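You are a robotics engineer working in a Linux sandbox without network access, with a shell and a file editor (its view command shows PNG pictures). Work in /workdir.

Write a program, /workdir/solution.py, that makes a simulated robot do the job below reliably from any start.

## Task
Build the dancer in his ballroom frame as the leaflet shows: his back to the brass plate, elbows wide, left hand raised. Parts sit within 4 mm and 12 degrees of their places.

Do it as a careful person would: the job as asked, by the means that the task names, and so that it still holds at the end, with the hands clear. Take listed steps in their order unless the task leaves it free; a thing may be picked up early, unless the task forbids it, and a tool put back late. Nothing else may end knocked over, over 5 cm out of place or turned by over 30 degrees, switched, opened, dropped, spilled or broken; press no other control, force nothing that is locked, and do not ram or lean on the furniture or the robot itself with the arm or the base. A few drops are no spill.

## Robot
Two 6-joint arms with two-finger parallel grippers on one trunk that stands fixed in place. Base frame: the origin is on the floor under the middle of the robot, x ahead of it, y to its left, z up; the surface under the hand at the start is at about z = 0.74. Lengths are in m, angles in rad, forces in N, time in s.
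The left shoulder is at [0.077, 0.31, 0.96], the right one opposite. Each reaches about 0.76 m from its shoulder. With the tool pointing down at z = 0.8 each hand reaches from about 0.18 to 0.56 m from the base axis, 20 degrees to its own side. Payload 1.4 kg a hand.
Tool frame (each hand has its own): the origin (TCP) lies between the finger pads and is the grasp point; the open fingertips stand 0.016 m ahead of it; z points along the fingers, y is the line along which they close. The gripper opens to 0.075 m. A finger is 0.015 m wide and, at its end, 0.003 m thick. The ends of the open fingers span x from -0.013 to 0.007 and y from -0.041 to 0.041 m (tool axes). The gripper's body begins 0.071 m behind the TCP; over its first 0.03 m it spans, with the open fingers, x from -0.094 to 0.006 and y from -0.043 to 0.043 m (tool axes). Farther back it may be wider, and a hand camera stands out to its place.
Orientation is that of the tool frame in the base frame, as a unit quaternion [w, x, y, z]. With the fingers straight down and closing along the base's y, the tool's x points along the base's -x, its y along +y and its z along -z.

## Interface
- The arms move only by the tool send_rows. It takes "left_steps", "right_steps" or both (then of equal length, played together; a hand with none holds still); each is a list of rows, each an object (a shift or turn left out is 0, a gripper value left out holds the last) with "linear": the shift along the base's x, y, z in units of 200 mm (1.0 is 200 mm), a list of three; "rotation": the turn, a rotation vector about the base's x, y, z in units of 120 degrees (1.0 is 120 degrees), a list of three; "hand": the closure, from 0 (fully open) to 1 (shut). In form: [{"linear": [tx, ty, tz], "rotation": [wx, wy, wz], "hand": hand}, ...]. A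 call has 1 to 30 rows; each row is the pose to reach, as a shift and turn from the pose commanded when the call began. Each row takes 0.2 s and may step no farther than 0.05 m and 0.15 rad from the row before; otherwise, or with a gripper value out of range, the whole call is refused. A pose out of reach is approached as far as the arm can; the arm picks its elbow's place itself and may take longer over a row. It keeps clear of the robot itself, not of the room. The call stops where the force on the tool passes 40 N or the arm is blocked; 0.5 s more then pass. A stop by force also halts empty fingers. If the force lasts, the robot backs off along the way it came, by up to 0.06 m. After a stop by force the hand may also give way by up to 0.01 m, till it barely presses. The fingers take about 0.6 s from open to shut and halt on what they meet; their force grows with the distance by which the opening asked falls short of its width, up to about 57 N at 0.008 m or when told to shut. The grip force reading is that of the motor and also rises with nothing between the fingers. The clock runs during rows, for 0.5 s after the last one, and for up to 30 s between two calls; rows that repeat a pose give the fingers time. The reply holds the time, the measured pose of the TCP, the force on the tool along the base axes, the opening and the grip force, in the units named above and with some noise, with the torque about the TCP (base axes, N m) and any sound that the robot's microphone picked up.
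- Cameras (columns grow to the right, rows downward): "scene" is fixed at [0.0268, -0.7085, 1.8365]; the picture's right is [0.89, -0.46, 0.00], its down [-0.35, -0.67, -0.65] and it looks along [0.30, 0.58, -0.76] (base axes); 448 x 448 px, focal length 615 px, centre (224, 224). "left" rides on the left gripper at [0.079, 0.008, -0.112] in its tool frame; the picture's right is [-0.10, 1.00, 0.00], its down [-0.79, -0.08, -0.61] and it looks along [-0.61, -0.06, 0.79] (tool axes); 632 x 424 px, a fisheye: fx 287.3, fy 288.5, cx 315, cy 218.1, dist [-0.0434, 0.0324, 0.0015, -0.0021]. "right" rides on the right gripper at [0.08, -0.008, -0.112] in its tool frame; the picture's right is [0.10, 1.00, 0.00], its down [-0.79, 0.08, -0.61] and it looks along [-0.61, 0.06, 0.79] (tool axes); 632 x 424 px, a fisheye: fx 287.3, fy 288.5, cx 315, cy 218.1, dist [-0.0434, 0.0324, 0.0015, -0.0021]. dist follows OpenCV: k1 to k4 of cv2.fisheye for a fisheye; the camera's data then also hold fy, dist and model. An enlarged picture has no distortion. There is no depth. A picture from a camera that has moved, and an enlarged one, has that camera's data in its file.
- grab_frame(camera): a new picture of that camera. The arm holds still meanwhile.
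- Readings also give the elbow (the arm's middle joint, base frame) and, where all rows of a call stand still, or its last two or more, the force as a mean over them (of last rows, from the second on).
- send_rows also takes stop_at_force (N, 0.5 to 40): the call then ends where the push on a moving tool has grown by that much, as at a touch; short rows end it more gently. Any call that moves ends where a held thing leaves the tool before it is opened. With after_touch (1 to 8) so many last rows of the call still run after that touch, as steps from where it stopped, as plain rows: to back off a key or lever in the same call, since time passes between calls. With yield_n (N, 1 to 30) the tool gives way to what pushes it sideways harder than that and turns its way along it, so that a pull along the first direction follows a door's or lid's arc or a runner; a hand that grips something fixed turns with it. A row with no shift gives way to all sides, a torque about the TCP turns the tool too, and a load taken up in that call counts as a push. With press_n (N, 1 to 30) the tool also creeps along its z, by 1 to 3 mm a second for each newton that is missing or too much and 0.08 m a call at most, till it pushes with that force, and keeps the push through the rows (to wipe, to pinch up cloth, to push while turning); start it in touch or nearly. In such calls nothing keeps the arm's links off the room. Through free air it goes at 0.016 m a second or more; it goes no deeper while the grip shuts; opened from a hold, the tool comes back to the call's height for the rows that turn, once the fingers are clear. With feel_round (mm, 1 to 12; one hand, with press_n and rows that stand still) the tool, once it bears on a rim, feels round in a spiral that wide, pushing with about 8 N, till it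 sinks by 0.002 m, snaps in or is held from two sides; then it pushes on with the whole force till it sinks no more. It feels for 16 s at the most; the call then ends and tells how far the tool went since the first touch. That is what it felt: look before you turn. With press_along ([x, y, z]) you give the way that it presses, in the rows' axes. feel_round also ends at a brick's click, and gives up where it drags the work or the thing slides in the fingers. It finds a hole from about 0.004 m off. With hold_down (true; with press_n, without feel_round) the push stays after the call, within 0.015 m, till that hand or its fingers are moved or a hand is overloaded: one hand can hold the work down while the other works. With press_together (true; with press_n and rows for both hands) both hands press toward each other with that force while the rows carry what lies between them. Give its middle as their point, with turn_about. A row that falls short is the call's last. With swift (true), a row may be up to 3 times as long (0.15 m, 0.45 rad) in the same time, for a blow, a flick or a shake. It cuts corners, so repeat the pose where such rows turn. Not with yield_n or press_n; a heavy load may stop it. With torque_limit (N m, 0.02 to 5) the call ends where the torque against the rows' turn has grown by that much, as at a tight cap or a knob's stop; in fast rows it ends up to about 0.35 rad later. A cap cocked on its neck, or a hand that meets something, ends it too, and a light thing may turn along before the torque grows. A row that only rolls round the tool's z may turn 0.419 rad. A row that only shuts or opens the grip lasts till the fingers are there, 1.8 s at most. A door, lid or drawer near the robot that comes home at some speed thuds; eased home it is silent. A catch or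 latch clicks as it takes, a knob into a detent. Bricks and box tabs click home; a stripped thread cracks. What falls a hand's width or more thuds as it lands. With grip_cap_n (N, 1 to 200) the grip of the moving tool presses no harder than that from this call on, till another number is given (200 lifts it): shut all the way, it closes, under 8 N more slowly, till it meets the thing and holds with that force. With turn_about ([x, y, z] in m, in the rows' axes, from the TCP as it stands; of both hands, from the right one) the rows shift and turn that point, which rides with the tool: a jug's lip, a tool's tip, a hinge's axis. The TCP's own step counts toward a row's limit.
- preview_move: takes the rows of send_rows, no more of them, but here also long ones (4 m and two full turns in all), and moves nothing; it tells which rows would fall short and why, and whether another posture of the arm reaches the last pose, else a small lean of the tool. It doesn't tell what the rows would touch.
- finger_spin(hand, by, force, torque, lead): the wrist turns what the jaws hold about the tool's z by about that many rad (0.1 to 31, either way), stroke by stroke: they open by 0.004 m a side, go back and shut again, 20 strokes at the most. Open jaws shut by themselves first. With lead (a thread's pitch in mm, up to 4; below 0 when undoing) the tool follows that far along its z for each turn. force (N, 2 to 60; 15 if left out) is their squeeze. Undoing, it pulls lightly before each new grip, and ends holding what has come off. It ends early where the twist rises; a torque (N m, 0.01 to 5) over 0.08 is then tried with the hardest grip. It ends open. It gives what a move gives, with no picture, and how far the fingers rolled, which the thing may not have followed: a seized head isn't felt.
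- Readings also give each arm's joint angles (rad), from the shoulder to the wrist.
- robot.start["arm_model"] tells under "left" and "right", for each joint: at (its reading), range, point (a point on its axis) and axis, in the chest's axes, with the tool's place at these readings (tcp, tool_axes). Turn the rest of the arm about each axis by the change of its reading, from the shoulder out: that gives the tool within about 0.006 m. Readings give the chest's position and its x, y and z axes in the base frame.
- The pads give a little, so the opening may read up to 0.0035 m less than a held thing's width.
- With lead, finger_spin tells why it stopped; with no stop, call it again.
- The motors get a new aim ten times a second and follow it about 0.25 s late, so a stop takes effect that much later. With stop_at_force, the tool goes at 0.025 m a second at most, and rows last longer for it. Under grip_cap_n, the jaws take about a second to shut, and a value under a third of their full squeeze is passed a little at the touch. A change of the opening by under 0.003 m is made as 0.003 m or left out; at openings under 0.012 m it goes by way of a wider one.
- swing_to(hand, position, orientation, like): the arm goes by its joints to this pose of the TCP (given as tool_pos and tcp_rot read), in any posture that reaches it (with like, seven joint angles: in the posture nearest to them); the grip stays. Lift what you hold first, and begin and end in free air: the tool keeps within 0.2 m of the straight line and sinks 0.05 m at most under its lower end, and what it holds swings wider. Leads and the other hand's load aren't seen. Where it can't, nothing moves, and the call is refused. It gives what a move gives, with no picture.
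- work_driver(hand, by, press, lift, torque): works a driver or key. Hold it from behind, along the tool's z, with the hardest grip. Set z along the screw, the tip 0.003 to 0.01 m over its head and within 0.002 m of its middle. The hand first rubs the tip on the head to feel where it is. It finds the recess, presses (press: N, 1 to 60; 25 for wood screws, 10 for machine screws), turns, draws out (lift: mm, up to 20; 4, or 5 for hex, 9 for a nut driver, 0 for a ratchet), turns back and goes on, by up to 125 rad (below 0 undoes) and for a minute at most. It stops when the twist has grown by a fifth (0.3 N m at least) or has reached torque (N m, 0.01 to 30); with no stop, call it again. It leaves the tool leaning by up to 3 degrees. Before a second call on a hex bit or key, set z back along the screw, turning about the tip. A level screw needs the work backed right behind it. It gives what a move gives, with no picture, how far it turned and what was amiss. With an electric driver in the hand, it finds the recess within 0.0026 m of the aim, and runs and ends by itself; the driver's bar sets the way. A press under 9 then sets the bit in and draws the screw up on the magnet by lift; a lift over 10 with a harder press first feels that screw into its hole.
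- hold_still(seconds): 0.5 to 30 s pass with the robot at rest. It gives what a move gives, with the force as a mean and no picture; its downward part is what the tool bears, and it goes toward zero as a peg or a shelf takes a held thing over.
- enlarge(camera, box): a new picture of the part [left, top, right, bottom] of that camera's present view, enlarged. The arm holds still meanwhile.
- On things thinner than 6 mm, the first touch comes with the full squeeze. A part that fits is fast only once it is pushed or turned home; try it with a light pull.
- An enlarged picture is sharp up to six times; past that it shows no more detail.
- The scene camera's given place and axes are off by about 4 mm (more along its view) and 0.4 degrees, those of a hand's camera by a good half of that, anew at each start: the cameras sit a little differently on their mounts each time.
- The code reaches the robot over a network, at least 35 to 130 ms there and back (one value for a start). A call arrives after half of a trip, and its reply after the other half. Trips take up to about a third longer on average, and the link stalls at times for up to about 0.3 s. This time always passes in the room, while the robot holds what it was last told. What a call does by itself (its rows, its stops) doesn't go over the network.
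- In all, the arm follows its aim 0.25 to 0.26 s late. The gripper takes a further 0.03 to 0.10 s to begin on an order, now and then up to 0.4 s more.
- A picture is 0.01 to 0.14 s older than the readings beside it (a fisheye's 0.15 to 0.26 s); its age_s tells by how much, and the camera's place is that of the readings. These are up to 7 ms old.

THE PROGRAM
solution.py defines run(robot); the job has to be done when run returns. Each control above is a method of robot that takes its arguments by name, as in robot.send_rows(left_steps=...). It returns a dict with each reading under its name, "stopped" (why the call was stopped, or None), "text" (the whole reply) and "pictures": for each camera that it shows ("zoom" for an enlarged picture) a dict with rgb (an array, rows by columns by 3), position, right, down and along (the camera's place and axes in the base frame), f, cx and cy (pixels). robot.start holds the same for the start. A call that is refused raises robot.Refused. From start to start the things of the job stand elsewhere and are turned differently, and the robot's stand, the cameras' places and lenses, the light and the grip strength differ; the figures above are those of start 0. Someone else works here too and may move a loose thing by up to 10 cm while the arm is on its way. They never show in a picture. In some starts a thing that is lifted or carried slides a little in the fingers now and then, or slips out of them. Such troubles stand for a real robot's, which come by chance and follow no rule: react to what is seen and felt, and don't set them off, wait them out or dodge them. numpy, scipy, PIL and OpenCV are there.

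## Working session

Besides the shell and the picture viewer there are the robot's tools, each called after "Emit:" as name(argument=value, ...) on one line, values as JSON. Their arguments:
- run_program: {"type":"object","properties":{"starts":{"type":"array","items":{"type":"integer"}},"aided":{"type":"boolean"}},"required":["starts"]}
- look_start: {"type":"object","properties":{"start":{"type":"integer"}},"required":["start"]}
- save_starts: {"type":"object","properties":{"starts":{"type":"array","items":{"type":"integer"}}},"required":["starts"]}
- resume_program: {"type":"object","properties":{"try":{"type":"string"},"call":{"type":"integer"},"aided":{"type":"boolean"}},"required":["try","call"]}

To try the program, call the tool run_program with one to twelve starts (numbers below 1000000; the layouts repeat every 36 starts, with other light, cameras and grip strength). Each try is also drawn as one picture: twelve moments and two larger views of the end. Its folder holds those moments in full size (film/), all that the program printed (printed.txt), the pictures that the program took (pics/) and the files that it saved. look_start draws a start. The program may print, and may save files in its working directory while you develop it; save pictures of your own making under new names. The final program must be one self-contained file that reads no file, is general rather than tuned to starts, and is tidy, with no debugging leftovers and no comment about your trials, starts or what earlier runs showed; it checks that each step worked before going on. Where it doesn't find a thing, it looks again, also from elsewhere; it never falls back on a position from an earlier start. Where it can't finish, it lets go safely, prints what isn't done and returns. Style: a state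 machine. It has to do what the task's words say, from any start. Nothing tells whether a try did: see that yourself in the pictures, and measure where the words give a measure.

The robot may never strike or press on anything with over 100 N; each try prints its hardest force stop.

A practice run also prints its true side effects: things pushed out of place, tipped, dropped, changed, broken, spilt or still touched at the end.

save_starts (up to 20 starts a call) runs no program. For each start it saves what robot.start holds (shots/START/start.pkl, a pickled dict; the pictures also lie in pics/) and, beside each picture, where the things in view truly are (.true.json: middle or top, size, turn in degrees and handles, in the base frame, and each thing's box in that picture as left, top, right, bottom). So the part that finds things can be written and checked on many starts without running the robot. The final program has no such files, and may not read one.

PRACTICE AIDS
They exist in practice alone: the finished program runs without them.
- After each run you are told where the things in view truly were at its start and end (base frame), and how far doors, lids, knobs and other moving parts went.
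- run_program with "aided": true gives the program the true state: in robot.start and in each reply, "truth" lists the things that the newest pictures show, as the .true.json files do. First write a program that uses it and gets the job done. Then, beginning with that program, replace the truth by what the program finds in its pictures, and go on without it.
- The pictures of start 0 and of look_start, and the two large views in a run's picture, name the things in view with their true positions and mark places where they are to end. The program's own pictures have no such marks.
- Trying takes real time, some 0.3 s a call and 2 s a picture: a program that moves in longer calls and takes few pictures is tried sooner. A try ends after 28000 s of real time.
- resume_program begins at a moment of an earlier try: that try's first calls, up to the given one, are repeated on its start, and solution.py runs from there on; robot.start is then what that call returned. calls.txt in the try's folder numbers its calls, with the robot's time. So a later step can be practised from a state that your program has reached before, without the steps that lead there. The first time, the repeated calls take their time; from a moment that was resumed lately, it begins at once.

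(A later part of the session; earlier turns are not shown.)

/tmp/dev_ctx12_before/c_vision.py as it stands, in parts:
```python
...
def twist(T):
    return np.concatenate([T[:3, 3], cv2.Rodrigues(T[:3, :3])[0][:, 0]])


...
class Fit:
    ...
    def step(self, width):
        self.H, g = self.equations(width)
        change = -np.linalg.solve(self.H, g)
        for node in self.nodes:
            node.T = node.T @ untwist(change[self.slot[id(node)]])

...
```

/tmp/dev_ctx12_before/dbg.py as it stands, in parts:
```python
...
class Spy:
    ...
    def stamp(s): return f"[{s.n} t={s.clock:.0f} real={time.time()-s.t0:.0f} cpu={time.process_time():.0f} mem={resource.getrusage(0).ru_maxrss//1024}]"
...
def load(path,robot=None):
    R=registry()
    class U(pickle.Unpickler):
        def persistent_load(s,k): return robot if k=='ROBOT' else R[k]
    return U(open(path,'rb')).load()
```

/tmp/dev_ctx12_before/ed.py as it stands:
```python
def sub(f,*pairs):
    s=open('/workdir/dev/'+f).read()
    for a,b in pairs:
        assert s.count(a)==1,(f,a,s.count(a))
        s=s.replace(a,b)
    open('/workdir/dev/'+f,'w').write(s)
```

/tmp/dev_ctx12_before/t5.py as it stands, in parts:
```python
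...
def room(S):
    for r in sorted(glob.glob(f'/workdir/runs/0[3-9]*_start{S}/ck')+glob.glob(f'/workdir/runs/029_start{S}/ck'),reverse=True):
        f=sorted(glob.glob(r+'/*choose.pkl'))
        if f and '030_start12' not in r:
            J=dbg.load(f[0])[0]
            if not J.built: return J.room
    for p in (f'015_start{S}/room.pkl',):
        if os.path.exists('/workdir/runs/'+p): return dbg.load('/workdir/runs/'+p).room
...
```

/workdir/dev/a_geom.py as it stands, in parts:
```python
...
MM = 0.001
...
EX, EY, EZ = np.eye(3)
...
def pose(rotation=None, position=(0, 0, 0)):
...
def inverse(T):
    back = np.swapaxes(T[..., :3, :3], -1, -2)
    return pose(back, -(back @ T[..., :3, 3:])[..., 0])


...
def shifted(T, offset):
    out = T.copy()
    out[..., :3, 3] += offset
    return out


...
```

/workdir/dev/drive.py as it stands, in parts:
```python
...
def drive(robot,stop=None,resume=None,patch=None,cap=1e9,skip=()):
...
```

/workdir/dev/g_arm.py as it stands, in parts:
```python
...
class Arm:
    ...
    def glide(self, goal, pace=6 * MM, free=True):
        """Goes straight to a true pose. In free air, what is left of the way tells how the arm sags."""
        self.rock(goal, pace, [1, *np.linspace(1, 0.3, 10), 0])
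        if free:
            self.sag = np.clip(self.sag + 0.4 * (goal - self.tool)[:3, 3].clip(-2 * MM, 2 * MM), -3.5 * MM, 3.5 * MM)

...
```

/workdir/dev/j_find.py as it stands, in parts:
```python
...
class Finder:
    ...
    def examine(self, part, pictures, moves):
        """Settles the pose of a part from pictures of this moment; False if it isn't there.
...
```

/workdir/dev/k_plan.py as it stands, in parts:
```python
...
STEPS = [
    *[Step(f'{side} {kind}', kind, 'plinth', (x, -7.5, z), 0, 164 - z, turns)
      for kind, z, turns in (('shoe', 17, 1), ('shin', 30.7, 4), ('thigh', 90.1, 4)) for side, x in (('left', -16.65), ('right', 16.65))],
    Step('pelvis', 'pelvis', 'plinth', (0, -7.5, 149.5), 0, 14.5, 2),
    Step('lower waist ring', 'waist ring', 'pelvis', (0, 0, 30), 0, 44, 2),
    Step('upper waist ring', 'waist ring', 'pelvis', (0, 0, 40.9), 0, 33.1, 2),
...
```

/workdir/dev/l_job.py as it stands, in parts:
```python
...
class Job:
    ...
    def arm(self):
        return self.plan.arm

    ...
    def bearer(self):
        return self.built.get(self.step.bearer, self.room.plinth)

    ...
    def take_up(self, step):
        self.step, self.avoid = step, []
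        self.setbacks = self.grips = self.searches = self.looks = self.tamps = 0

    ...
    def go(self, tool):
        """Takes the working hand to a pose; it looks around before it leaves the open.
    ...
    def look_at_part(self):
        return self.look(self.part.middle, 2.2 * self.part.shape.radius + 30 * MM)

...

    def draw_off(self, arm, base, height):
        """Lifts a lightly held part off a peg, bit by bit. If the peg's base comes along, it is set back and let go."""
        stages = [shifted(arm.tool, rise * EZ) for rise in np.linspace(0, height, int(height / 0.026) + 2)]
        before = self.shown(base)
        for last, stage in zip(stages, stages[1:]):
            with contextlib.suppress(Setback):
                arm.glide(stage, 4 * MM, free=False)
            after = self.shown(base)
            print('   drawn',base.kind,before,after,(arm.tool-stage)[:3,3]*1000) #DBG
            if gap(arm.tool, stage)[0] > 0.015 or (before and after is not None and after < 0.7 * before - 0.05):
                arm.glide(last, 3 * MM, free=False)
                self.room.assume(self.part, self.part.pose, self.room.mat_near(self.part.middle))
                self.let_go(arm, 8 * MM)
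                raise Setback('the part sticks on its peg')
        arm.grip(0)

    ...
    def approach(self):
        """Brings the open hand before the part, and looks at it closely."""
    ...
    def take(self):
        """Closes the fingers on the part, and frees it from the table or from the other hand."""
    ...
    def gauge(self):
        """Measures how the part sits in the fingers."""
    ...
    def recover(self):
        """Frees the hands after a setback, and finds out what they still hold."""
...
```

Emit:
run_program(starts=[5,6,3])

```text
start 5: the program ran to its end; ended at 310 s after 213 calls; force stops 0; side effects: none; picture: runs/035_start5/film.png
truly, at the start (base frame, m): figure plinth middle [0.37, 0.184, 0.822], turned 84.0 degrees; toy shoe middle [0.312, 0.332, 0.754], turned 52.0 degrees; toy shoe middle [0.321, -0.005, 0.755], turned -90.0 degrees; pelvis block middle [0.54, 0.38, 0.785], turned -90.0 degrees; chest block middle [0.529, -0.013, 0.795], turned -112.0 degrees; waist ring middle [0.32, 0.458, 0.753], turned -118.0 degrees; waist ring middle [0.28, -0.058, 0.752], turned -111.0 degrees; left scapula middle [0.456, 0.378, 0.775], turned -90.0 degrees; right scapula middle [0.457, -0.017, 0.775], turned -90.0 degrees; upper arm middle [0.388, 0.393, 0.757], turned 90.0 degrees; upper arm middle [0.388, -0.027, 0.757], turned -90.0 degrees; raised forearm middle [0.317, 0.587, 0.769], turned 103.0 degrees; level forearm middle [0.398, -0.186, 0.757], turned -97.0 degrees; raised hand middle [0.388, 0.57, 0.758], turned -60.0 degrees; level hand middle [0.32, -0.155, 0.766], turned 0.0 degrees; neck ring middle [0.426, 0.435, 0.753], turned -10.0 degrees
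truly, at the end (base frame, m): figure plinth middle [0.37, 0.184, 0.822], turned 84.0 degrees; toy shoe middle [0.312, 0.332, 0.754], turned 52.0 degrees; toy shoe middle [0.32, -0.004, 0.755], turned -90.0 degrees; pelvis block middle [0.54, 0.38, 0.785], turned -90.0 degrees; chest block middle [0.528, -0.013, 0.795], turned -113.0 degrees; waist ring middle [0.32, 0.458, 0.753], turned -118.0 degrees; waist ring middle [0.262, -0.054, 0.745], turned -89.0 degrees; left scapula middle [0.456, 0.378, 0.775], turned -90.0 degrees; upper arm middle [0.388, 0.393, 0.757], turned 90.0 degrees; upper arm middle [0.387, -0.027, 0.757], turned -90.0 degrees; raised forearm middle [0.317, 0.587, 0.769], turned 103.0 degrees; level forearm middle [0.397, -0.191, 0.756], turned -94.0 degrees; raised hand middle [0.388, 0.57, 0.758], turned -60.0 degrees; level hand middle [0.318, -0.152, 0.766], turned 1.0 degrees; neck ring middle [0.426, 0.435, 0.753], turned -10.0 degrees; toy head middle [0.474, -0.171, 0.769], turned 83.0 degrees

start 6: the program ran to its end; ended at 326 s after 225 calls; force stops 0; side effects: none; picture: runs/035_start6/film.png
truly, at the start (base frame, m): figure plinth middle [0.276, 0.115, 0.822], turned -20.0 degrees; toy shoe middle [0.221, 0.32, 0.755], turned -90.0 degrees; toy shoe middle [0.226, -0.029, 0.755], turned 71.0 degrees; pelvis block middle [0.467, 0.408, 0.785], turned 114.0 degrees; chest block middle [0.422, -0.055, 0.795], turned -67.0 degrees; waist ring middle [0.278, 0.492, 0.753], turned -8.0 degrees; waist ring middle [0.432, -0.266, 0.745], turned -179.0 degrees; left scapula middle [0.357, 0.328, 0.775], turned -90.0 degrees; right scapula middle [0.357, -0.068, 0.775], turned -90.0 degrees; upper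 arm middle [0.274, 0.248, 0.749], turned -52.0 degrees; upper arm middle [0.301, -0.08, 0.757], turned -111.0 degrees; raised forearm middle [0.216, 0.544, 0.769], turned 7.0 degrees; level forearm middle [0.313, -0.268, 0.749], turned -166.0 degrees; raised hand middle [0.289, 0.375, 0.766], turned 106.0 degrees; level hand middle [0.231, -0.188, 0.762], turned -70.0 degrees; neck ring middle [0.367, 0.394, 0.753], turned -48.0 degrees
truly, at the end (base frame, m): figure plinth middle [0.344, 0.071, 0.822], turned -22.0 degrees; toy shoe middle [0.331, 0.082, 0.765], turned -22.0 degrees; toy shoe middle [0.226, -0.029, 0.755], turned 71.0 degrees; pelvis block middle [0.467, 0.408, 0.785], turned 114.0 degrees; chest block middle [0.422, -0.055, 0.795], turned -67.0 degrees; waist ring middle [0.278, 0.492, 0.753], turned -8.0 degrees; waist ring middle [0.432, -0.266, 0.745], turned -179.0 degrees; left scapula middle [0.357, 0.328, 0.775], turned -90.0 degrees; right scapula middle [0.357, -0.068, 0.775], turned -90.0 degrees; upper arm middle [0.274, 0.248, 0.749], turned -52.0 degrees; upper arm middle [0.301, -0.08, 0.757], turned -111.0 degrees; raised forearm middle [0.216, 0.544, 0.769], turned 7.0 degrees; level forearm middle [0.313, -0.268, 0.749], turned -166.0 degrees; raised hand middle [0.289, 0.375, 0.766], turned 106.0 degrees; level hand middle [0.231, -0.188, 0.762], turned -70.0 degrees; neck ring middle [0.367, 0.394, 0.753], turned -48.0 degrees

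start 3: the program ran to its end; ended at 284 s after 206 calls; force stops 0; side effects: none; picture: runs/035_start3/film.png
truly, at the start (base frame, m): figure plinth middle [0.338, 0.177, 0.822], turned -12.0 degrees; toy shoe middle [0.204, 0.344, 0.755], turned 73.0 degrees; toy shoe middle [0.197, 0.005, 0.755], turned -115.0 degrees; pelvis block middle [0.492, 0.381, 0.782], turned -143.0 degrees; chest block middle [0.44, -0.01, 0.795], turned -88.0 degrees; waist ring middle [0.222, 0.439, 0.753], turned -90.0 degrees; waist ring middle [0.223, -0.069, 0.753], turned -88.0 degrees; left scapula middle [0.23, 0.246, 0.746], turned 163.0 degrees; right scapula middle [0.357, -0.006, 0.775], turned -88.0 degrees; upper arm middle [0.29, 0.391, 0.757], turned 90.0 degrees; upper arm middle [0.288, -0.019, 0.757], turned -88.0 degrees; raised forearm middle [0.351, 0.534, 0.777], turned 176.0 degrees; level forearm middle [0.326, -0.208, 0.749], turned -136.0 degrees; raised hand middle [0.383, 0.582, 0.758], turned 29.0 degrees; level hand middle [0.177, -0.121, 0.747], turned -97.0 degrees; neck ring middle [0.21, 0.586, 0.745], turned -58.0 degrees
truly, at the end (base frame, m): figure plinth middle [0.338, 0.177, 0.822], turned -12.0 degrees; toy shoe middle [0.323, 0.186, 0.765], turned -12.0 degrees; toy shoe middle [0.197, 0.005, 0.755], turned -115.0 degrees; pelvis block middle [0.492, 0.381, 0.782], turned -143.0 degrees; chest block middle [0.44, -0.01, 0.795], turned -88.0 degrees; waist ring middle [0.222, 0.439, 0.753], turned -90.0 degrees; waist ring middle [0.223, -0.069, 0.753], turned -88.0 degrees; left scapula middle [0.23, 0.246, 0.746], turned 163.0 degrees; right scapula middle [0.357, -0.006, 0.775], turned -88.0 degrees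; upper arm middle [0.345, 0.436, 0.757], turned 82.0 degrees; upper arm middle [0.288, -0.019, 0.757], turned -88.0 degrees; raised forearm middle [0.351, 0.534, 0.777], turned 176.0 degrees; level forearm middle [0.326, -0.208, 0.749], turned -136.0 degrees; raised hand middle [0.383, 0.582, 0.758], turned 29.0 degrees; level hand middle [0.177, -0.121, 0.747], turned -97.0 degrees; neck ring middle [0.21, 0.586, 0.745], turned -58.0 degrees
```

```bash
cd /workdir/runs; for s in 5 6 3; do echo == $s; grep -v "^   found\|hole facing" 035_start$s/log.txt | cut -c1-175; done
```

```text
== 5
[0 t=0 real=0 cpu=0 mem=99] SURVEY left shoe 
   anchor left 1 49 0.58 0.58 [ 4.8 -5.1]
   anchor left 1 66 0.59 0.60 [0. 0.]
   anchor left 0 42 0.48 0.49 [-4.5  5.4]
   anchor right 0 41 0.47 0.37 [12.   8.1]
   anchor right 1 49 0.50 0.49 [-2.5  6.6]
   anchor right 1 41 0.51 0.51 [ 0.4 -7. ]
   anchor right 0 56 0.59 0.61 [6.9 0.9]
[147 t=144 real=369 cpu=57 mem=346] CHOOSE left shoe 
   examine 2 level hand 0.71/107 0.70/106 0.25/-12 0.56/72 0.22/-20 5 best 0.71 moved [  0.3   0.9  -2.  -19.3 -11.1  -1. ]
FORCE 200 [147 t=144 real=369 cpu=57 mem=346] take
   width 20.9 17.8 miss [-0.7 -0.8  0.2  7.2  2.   5.6]
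   drawn mat 0.8548344754024831 0.2686040927661821 [ 0.6  1.3 -8.9]
setback the part sticks on its peg
   examine 2 level hand 0.62/90 0.78/126 0.26/-11 0.62/87 0.27/-9 5 best 0.78 moved [ -0.2  -3.2   0.5 -26.7 -19.1 150.2]
FORCE 6 [182 t=249 real=490 cpu=60 mem=346] take
   width 20.9 19.8 miss [-1.2  0.2 -3.5  0.4  1.   2.6]
   drawn mat 0.842986278023579 0.40414471096321425 [-0.9  5.1 -9.7]
setback the part sticks on its peg
[213 t=310 real=569 cpu=62 mem=346] END
== 6
[0 t=0 real=0 cpu=0 mem=99] SURVEY left shoe 
   anchor right 1 83 0.17 0.70 [-34.3 -13.8]
   anchor left 1 45 0.52 0.52 [0. 0.]
   anchor left 0 43 0.58 0.59 [0. 0.]
   anchor right 1 59 0.58 0.58 [ 5.  -4.9]
[148 t=152 real=373 cpu=57 mem=350] CHOOSE left shoe 
[148 t=152 real=380 cpu=64 mem=350] APPROACH left shoe left seat c2.3 w21 rel13
   examine 2 shoe 0.58/53 0.71/72 0.49/37 0.45/25 0.70/82 5 best 0.70 moved [  -0.7   -1.6   17.    -9.2 3136.2 -172.8]
[158 t=200 real=425 cpu=66 mem=350] DECIDE left shoe 
[158 t=200 real=429 cpu=70 mem=350] APPROACH left shoe left air c7.9 w21 rel0
   examine 2 shoe 0.70/84 0.69/80 0.47/26 0.51/38 0.85/104 5 best 0.85 moved [    0.1     1.4    13.6     5.3 -3118.4   213.4]
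[168 t=218 real=452 cpu=72 mem=350] DECIDE left shoe 
[168 t=218 real=454 cpu=73 mem=350] APPROACH left shoe left seat c3.0 w21 rel13
   examine 2 shoe 0.86/110 0.85/110 0.51/42 0.50/43 0.70/85 5 best 0.86 moved [ 0.4 -0.4  0.  -0.   0.7 -1.2]
[178 t=233 real=472 cpu=75 mem=350] TAKE left shoe 
   width 21.0 19.5 miss [ 0.2  0.1  0.4  0.7 -1.7  2. ]
[185 t=248 real=491 cpu=75 mem=350] GAUGE left shoe 
   examine 2 shoe 0.90/97 0.91/97 0.56/38 0.53/37 0.70/68 5 best 0.90 moved [-0.  -0.9  0.5 -4.5  3.7  3. ]
[188 t=249 real=495 cpu=75 mem=350] DECIDE left shoe 
[188 t=249 real=495 cpu=75 mem=350] CARRY left shoe left seat c1.3 w20 rel13
   peg 2 shoe:0.89 plinth:0.88 finger:0.83 finger:0.79 off [ -2.1  -2.1 164.9  -1.    0.1  -3.9] hold [-0.1 -0.  -0.3 -2.2 -3.3 -3.5]
[198 t=270 real=529 cpu=76 mem=350] ALIGN left shoe 
   glided [ -1.   -0.4 155.9   0.8   1.5  -2.4]
   peg 2 shoe:0.89 plinth:0.89 finger:0.80 finger:0.79 off [ -0.7  -0.8 156.1  -4.3   0.9  -3.1] hold [-0.1  0.  -0.1 -3.4 -9.  -4.4]
   glided [  0.4   0.3 150.4   2.2  -1.3  -1. ]
   peg 2 shoe:0.86 plinth:0.89 finger:0.81 finger:0.73 off [  0.5   0.2 150.4   8.1   1.4  -0.9] hold [-0.1  0.1 -0.1 -1.6 -3.1 -4.3]
[206 t=279 real=546 cpu=76 mem=350] THREAD left shoe 
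   tap [-0.2 -0.6 -6.4 -4.5 -0.3 -1.6]
   peg 2 shoe:0.89 plinth:0.89 finger:0.77 finger:0.80 off [ -0.1  -0.6 140.6  -1.4   1.8   0.1] hold [-0.1  0.1  0.  -1.7  0.3 -4.1]
[210 t=285 real=556 cpu=77 mem=350] LOWER left shoe 
   light 20.2 9.9
   lowered [ -0.1   0.7 122.   -0.9   0.8   0.1]
   lowered [ -0.    0.8 103.9   2.4   0.2  -2.6]
   lowered [-0.8 -0.1 86.   2.1  2.1 -2.9]
   lowered [-1.2  0.5 67.4  3.7  2.8 -5.9]
   lowered [-1.5  0.2 49.1  3.3  5.3 -3.4]
   lowered [-1.5  1.3 31.   3.4  5.2 -0.6]
   lowered [-2.2  0.4 13.   3.2  7.2 -3.8]
   examine 1 shoe 0.69/51 0.70/57 0.69/56 0.66/50 0.73/71 0.69/63 7 best 0.73 moved [  0.    2.3   2.9 221.9 -11.9 -24.4]
   before letting go [ -2.    3.6  13.4 239.8   3.  -28.7]
[223 t=324 real=594 cpu=77 mem=350] VERIFY left shoe 
   examine 1 shoe 0.73/76 0.76/82 0.74/74 0.71/72 4 best 0.76 moved [  0.5   0.8  -0.8  59.7 -28.9  10.3]
   verify True [  0.5   0.8  -0.5  48.2 -30.   10.6]
   seated [ 0.1 -0.1 -0.1  4.8 -4.1  9.2] on plinth [-16.5  -7.6  16.9   4.8  -4.1   9.2]
[225 t=325 real=596 cpu=77 mem=350] CHOOSE left shoe 
[225 t=325 real=596 cpu=77 mem=350] END
== 3
[0 t=0 real=0 cpu=0 mem=99] SURVEY left shoe 
   anchor left 0 97 0.48 0.77 [29.2  7.6]
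   anchor left 1 44 0.40 0.31 [44.  -4.5]
[140 t=132 real=353 cpu=53 mem=352] CHOOSE left shoe 
[140 t=132 real=359 cpu=57 mem=352] APPROACH left shoe left seat c2.0 w21 rel13
   examine 2 shoe 0.89/110 0.89/110 0.56/47 0.47/21 0.72/82 5 best 0.89 moved [ -0.   -0.6  -0.7   9.5 -10.5   0.6]
[149 t=174 real=396 cpu=59 mem=352] TAKE left shoe 
   width 20.6 19.3 miss [ 0.6 -0.4  0.1 -1.2 -3.   0.5]
[156 t=190 real=414 cpu=59 mem=352] GAUGE left shoe 
   examine 2 shoe 0.90/71 0.90/72 0.59/33 0.49/16 0.78/57 5 best 0.90 moved [ 0.1  0.7  0.3  0.4 -4.2  2.4]
[159 t=191 real=418 cpu=59 mem=352] DECIDE left shoe 
[159 t=191 real=419 cpu=59 mem=352] CARRY left shoe left seat c0.7 w20 rel13
   peg 2 shoe:0.77 plinth:0.87 finger:0.76 finger:0.74 off [  0.3  -0.3 165.3  -1.1  -0.2   0.5] hold [-0.2 -0.1  0.2 -1.1 -0.9  1.7]
[169 t=215 real=460 cpu=63 mem=352] ALIGN left shoe 
   glided [  0.3  -0.2 156.   -2.3  -1.4  -1.4]
   peg 2 shoe:0.80 plinth:0.85 finger:0.71 finger:0.71 off [  0.1  -0.6 155.8  -5.5   0.6  -3.5] hold [-0.1 -0.1 -0.  -1.5  0.7  0.5]
   glided [ -0.4   0.3 149.9  -0.9   2.1  -1.8]
   peg 2 shoe:0.80 plinth:0.86 finger:0.64 finger:0.70 off [ -0.5   0.4 150.6  -4.1   2.3  -2.8] hold [-0.3 -0.1  0.2 -2.   2.3 -1.1]
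   glided [ -1.2   0.  149.9  -1.3   4.5   0.7]
   peg 2 shoe:0.79 plinth:0.88 finger:0.59 finger:0.72 off [ -0.7   0.6 150.    0.7   3.1   0.7] hold [-0.3 -0.1  0.1 -2.8  0.2 -1.5]
   glided [ -0.3  -0.1 149.8  -0.5   4.3   1. ]
   peg 2 shoe:0.79 plinth:0.88 finger:0.62 finger:0.72 off [ -0.1   0.2 150.   -1.7   3.4  -1.3] hold [-0.3 -0.1  0.2 -3.8  0.7 -3. ]
[185 t=234 real=495 cpu=63 mem=352] THREAD left shoe 
   tap [ 0.4  0.6 -6.5 -3.2 -0.8  1.6]
   peg 2 shoe:0.88 plinth:0.87 finger:0.66 finger:0.74 off [  0.4   0.4 140.7  -9.7   3.5   2. ] hold [-0.6 -0.2  0.4 -8.1  7.2 -3.2]
[189 t=240 real=504 cpu=63 mem=352] LOWER left shoe 
   light 19.9 9.7
   lowered [  0.3   0.1 123.6  -3.2   0.7   2. ]
   lowered [ -0.2  -0.  107.3  -5.5   0.3   1.8]
   lowered [-0.1  0.3 91.1 -3.5 -0.8  1.4]
   lowered [-0.4  0.1 73.1 -4.7  1.1 -1.1]
   lowered [-0.   0.4 55.6 -1.7  1.5 -1. ]
   lowered [-0.2  0.3 37.9 -2.5 -0.8  1.2]
   lowered [-0.1  0.1 20.2 -5.  -0.4 -1.7]
   lowered [-0.1  0.6  9.7 -3.6  0.4  1.5]
   examine 2 shoe 0.76/33 0.76/35 0.75/36 0.74/36 0.73/35 0.54/17 7 best 0.76 moved [ -0.1  -0.1   1.7 -58.2  38.4  -7.7]
   before letting go [ -0.1   0.4   9.9 -51.7  37.4  -8.8]
[204 t=283 real=557 cpu=64 mem=352] VERIFY left shoe 
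   examine 1 shoe 0.73/77 0.76/84 0.75/82 0.76/84 4 best 0.76 moved [ -0.4   0.5   2.1  10.7  43.6 -23.3]
   verify True [ -0.4   0.4   2.2  10.5  46.2 -22.8]
   seated [ -0.2   0.3   2.2   1.8  10.  -16.2] on plinth [-16.8  -7.2  19.2   1.8  10.  -16.2]
[206 t=284 real=560 cpu=64 mem=352] CHOOSE left shoe 
[206 t=284 real=560 cpu=64 mem=352] END
```

```bash
cd /workdir/dev; python - <<'EOF'
from ed import sub
sub('l_job.py',
("""    def draw_off(self, arm, base, height):
        \"\"\"Lifts a lightly held part off a peg, bit by bit. If the peg's base comes along, it is set back and let go.\"\"\"
        stages = [shifted(arm.tool, rise * EZ) for rise in np.linspace(0, height, int(height / 0.026) + 2)]
""","""    def unwedge(self, arm, base):
        \"\"\"Turns the held part square to its peg, on which the grip may have wedged it.\"\"\"
        part, axes = self.part, (base.pose if base.kind == 'mat' else self.bearer.pose @ self.step.seat)[:3, :3]
        for _ in range(3):
            seen = self.finder.examine(part, self.look_at_part(), [np.eye(4)])
            goal = pose(axes @ np.round(axes.T @ part.pose[:3, :3]), part.pose[:3, 3])
            print('   unwedge',seen,twist(inverse(goal)@part.pose)*1000) #DBG
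            if not seen or not 0.06 < np.linalg.norm(goal - part.pose) / 2 ** 0.5 < 0.3:
                break
            arm.glide(goal @ inverse(part.T), 3 * MM, free=False)

    def draw_off(self, arm, base, height):
        \"\"\"Lifts a lightly held part off a peg, bit by bit. If the peg's base comes along, it is set back and let go.\"\"\"
        self.unwedge(arm, base)
        stages = [shifted(arm.tool, rise * EZ) for rise in np.linspace(0, height, int(height / 0.026) + 2)]
"""))
EOF
sed -n '/^def gap/,/^$/p' a_geom.py; grep -n "hole(" d_parts.py | cut -c1-190
cat > ../solution.py <<'EOF'
import os
os.environ['OMP_NUM_THREADS']=os.environ['OPENBLAS_NUM_THREADS']='1'
import sys;sys.path.insert(0,'/workdir/dev')
import drive,dbg,l_job
from l_job import *
def jam(J):
    old=dbg.load('/workdir/runs/033_start5/ck/1373_approach.pkl')[0].plan
    J.take_up(next(s for s in STEPS if s.kind=='level hand'))
    J.part=old.part=next(p for p in J.room.parts if p.kind=='level hand');old.arm=J.room.arms[0];J.plan=old
    for force in (6,6):
        try:
            print('FORCE',force,J.room.robot.stamp(),J.approach().__name__);print(J.take().__name__);print(J.gauge().__name__);return
        except Setback as e: print('setback',e);J.recover()
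def run(robot):
    def stop(J,name):
        jam(J);return True
    drive.drive(robot,cap=1500,stop=stop,resume=('/workdir/runs/035_start5/ck/0147_choose.pkl',147))
EOF
```

```text
def gap(A, B):
    """Distance and angle between two poses."""
    cosine = (np.einsum('...ij,...ij->...', A[..., :3, :3], B[..., :3, :3]) - 1) / 2
    return np.linalg.norm(A[..., :3, 3] - B[..., :3, 3], axis=-1), np.arccos(np.clip(cosine, -1, 1))

12:    return hole((0, 0), height, 1, angle, half), hole((0, 0), 0, -1, angle, half)
34:        peg((0, 0), 30, 74, half=4), hole((-16.65, 0), 0, -1), hole((16.65, 0), 0, -1)),
42:        peg((-30.7, 0), 42, 65.9, -15), peg((30.7, 0), 42, 65.9, 15), hole((0, 0), 0, -1, half=4.05)),
52:                    (50, 7.05, 7.05, 11.4, 0)], count=20), peg((11.4, 0), 50, 58.9), hole((0, 0), 0, -1)),
59:        stick(WOOD, (0, -5.6, 11.3), (0, -14.4, 21), (3.2, 2.55)), hole((0, 0), 0, -1)),
72:        stick(WOOD, (0, 17.4, 13), (0, 15, 21), (2.4, 1.5), 8), hole((0, 0), 0, -1)),
```

Emit:
resume_program(try="runs/035_start5", call=147)

```text
start 5: the program ran to its end; ended at 204 s after 40 calls; force stops 0; side effects: fig hand1 is still touched; picture: runs/036_start5/film.png
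truly, at the start (base frame, m): figure plinth middle [0.37, 0.184, 0.822], turned 84.0 degrees; toy shoe middle [0.312, 0.332, 0.754], turned 52.0 degrees; toy shoe middle [0.321, -0.005, 0.755], turned -90.0 degrees; pelvis block middle [0.54, 0.38, 0.785], turned -90.0 degrees; chest block middle [0.529, -0.013, 0.795], turned -112.0 degrees; waist ring middle [0.32, 0.458, 0.753], turned -118.0 degrees; waist ring middle [0.28, -0.058, 0.752], turned -111.0 degrees; left scapula middle [0.456, 0.378, 0.775], turned -90.0 degrees; right scapula middle [0.457, -0.017, 0.775], turned -90.0 degrees; upper arm middle [0.388, 0.393, 0.757], turned 90.0 degrees; upper arm middle [0.388, -0.027, 0.757], turned -90.0 degrees; raised forearm middle [0.317, 0.587, 0.769], turned 103.0 degrees; level forearm middle [0.398, -0.186, 0.757], turned -97.0 degrees; raised hand middle [0.388, 0.57, 0.758], turned -60.0 degrees; level hand middle [0.32, -0.155, 0.766], turned 0.0 degrees; neck ring middle [0.426, 0.435, 0.753], turned -10.0 degrees
truly, at the end (base frame, m): figure plinth middle [0.37, 0.184, 0.822], turned 84.0 degrees; toy shoe middle [0.312, 0.332, 0.754], turned 52.0 degrees; toy shoe middle [0.321, -0.006, 0.755], turned -90.0 degrees; pelvis block middle [0.54, 0.38, 0.785], turned -90.0 degrees; chest block middle [0.529, -0.013, 0.795], turned -112.0 degrees; waist ring middle [0.32, 0.458, 0.753], turned -118.0 degrees; waist ring middle [0.28, -0.059, 0.752], turned -110.0 degrees; left scapula middle [0.456, 0.378, 0.775], turned -90.0 degrees; right scapula middle [0.457, -0.018, 0.775], turned -90.0 degrees; upper arm middle [0.388, 0.393, 0.757], turned 90.0 degrees; upper arm middle [0.388, -0.028, 0.757], turned -90.0 degrees; raised forearm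 middle [0.317, 0.587, 0.769], turned 103.0 degrees; level forearm middle [0.399, -0.187, 0.757], turned -97.0 degrees; raised hand middle [0.388, 0.57, 0.758], turned -60.0 degrees; level hand middle [0.321, -0.156, 0.793], turned 0.0 degrees; neck ring middle [0.426, 0.435, 0.753], turned -10.0 degrees
```

```bash
cut -c1-175 /workdir/runs/036_start5/log.txt
```

```text
[147 t=0 real=0 cpu=1 mem=94] CHOOSE left shoe 
   examine 2 level hand 0.73/111 0.72/112 0.26/-8 0.56/75 0.24/-9 5 best 0.73 moved [  0.6   0.7  -1.6 -11.9  -7.1   2.5]
FORCE 6 [147 t=0 real=0 cpu=1 mem=97] take
   width 20.9 19.1 miss [-0.8 -0.1 -2.1  0.2 -2.  -1.1]
   examine 2 level hand 0.72/81 0.74/83 2 best 0.72 moved [-0.1 -0.6  0.   4.1 -9.2 93.9]
   unwedge True [  0.    0.    0.    7.5  -1.6 103.8]
   examine 2 level hand 0.73/82 0.74/83 2 best 0.73 moved [-0.2 -0.6  0.5  8.3 -3.1 89.1]
   unwedge True [ 0.   0.   0.   2.9 -6.  96.1]
   examine 2 level hand 0.74/79 0.74/80 2 best 0.74 moved [-0.1 -0.2  0.6 -9.5 -8.   8.8]
   unwedge True [  0.    0.    0.  -11.  -10.3   8.4]
   drawn mat 0.8441568522712884 0.8360088273071401 [0.7 1.  0.4]
gauge
   examine 2 level hand 0.76/82 0.76/82 0.31/4 0.58/58 0.28/-5 5 best 0.76 moved [-0.1 -0.2 -0.3 -1.5 -0.2  3. ]
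decide
[187 t=204 real=94 cpu=5 mem=188] END
```

```bash
cd /workdir; ls; ls runs | tail -20; wc dev/[a-l]_*.py
```

```text
dev
dev_ctx6
dev_ctx8_backup
final.py
pics
runs
shots
solution.py
start0
032_start1
032_start2
032_start3
032_start4
032_start5
032_start6
032_start7
033_start0
033_start1
033_start2
033_start3
033_start4
033_start5
033_start6
033_start7
034_start0
035_start3
035_start5
035_start6
036_start5
   167    822   5800 dev/a_geom.py
   241   1495  12343 dev/b_shape.py
   312   1867  15486 dev/c_vision.py
   131   1124   7972 dev/d_parts.py
   162    787   6502 dev/e_belief.py
   103    636   5275 dev/f_space.py
   166    968   8923 dev/g_arm.py
   289   1938  15602 dev/h_room.py
   216   1515  12420 dev/i_match.py
   404   2772  24070 dev/j_find.py
   437   3740  27968 dev/k_plan.py
   553   3151  28524 dev/l_job.py
  3181  20815 170885 total
```

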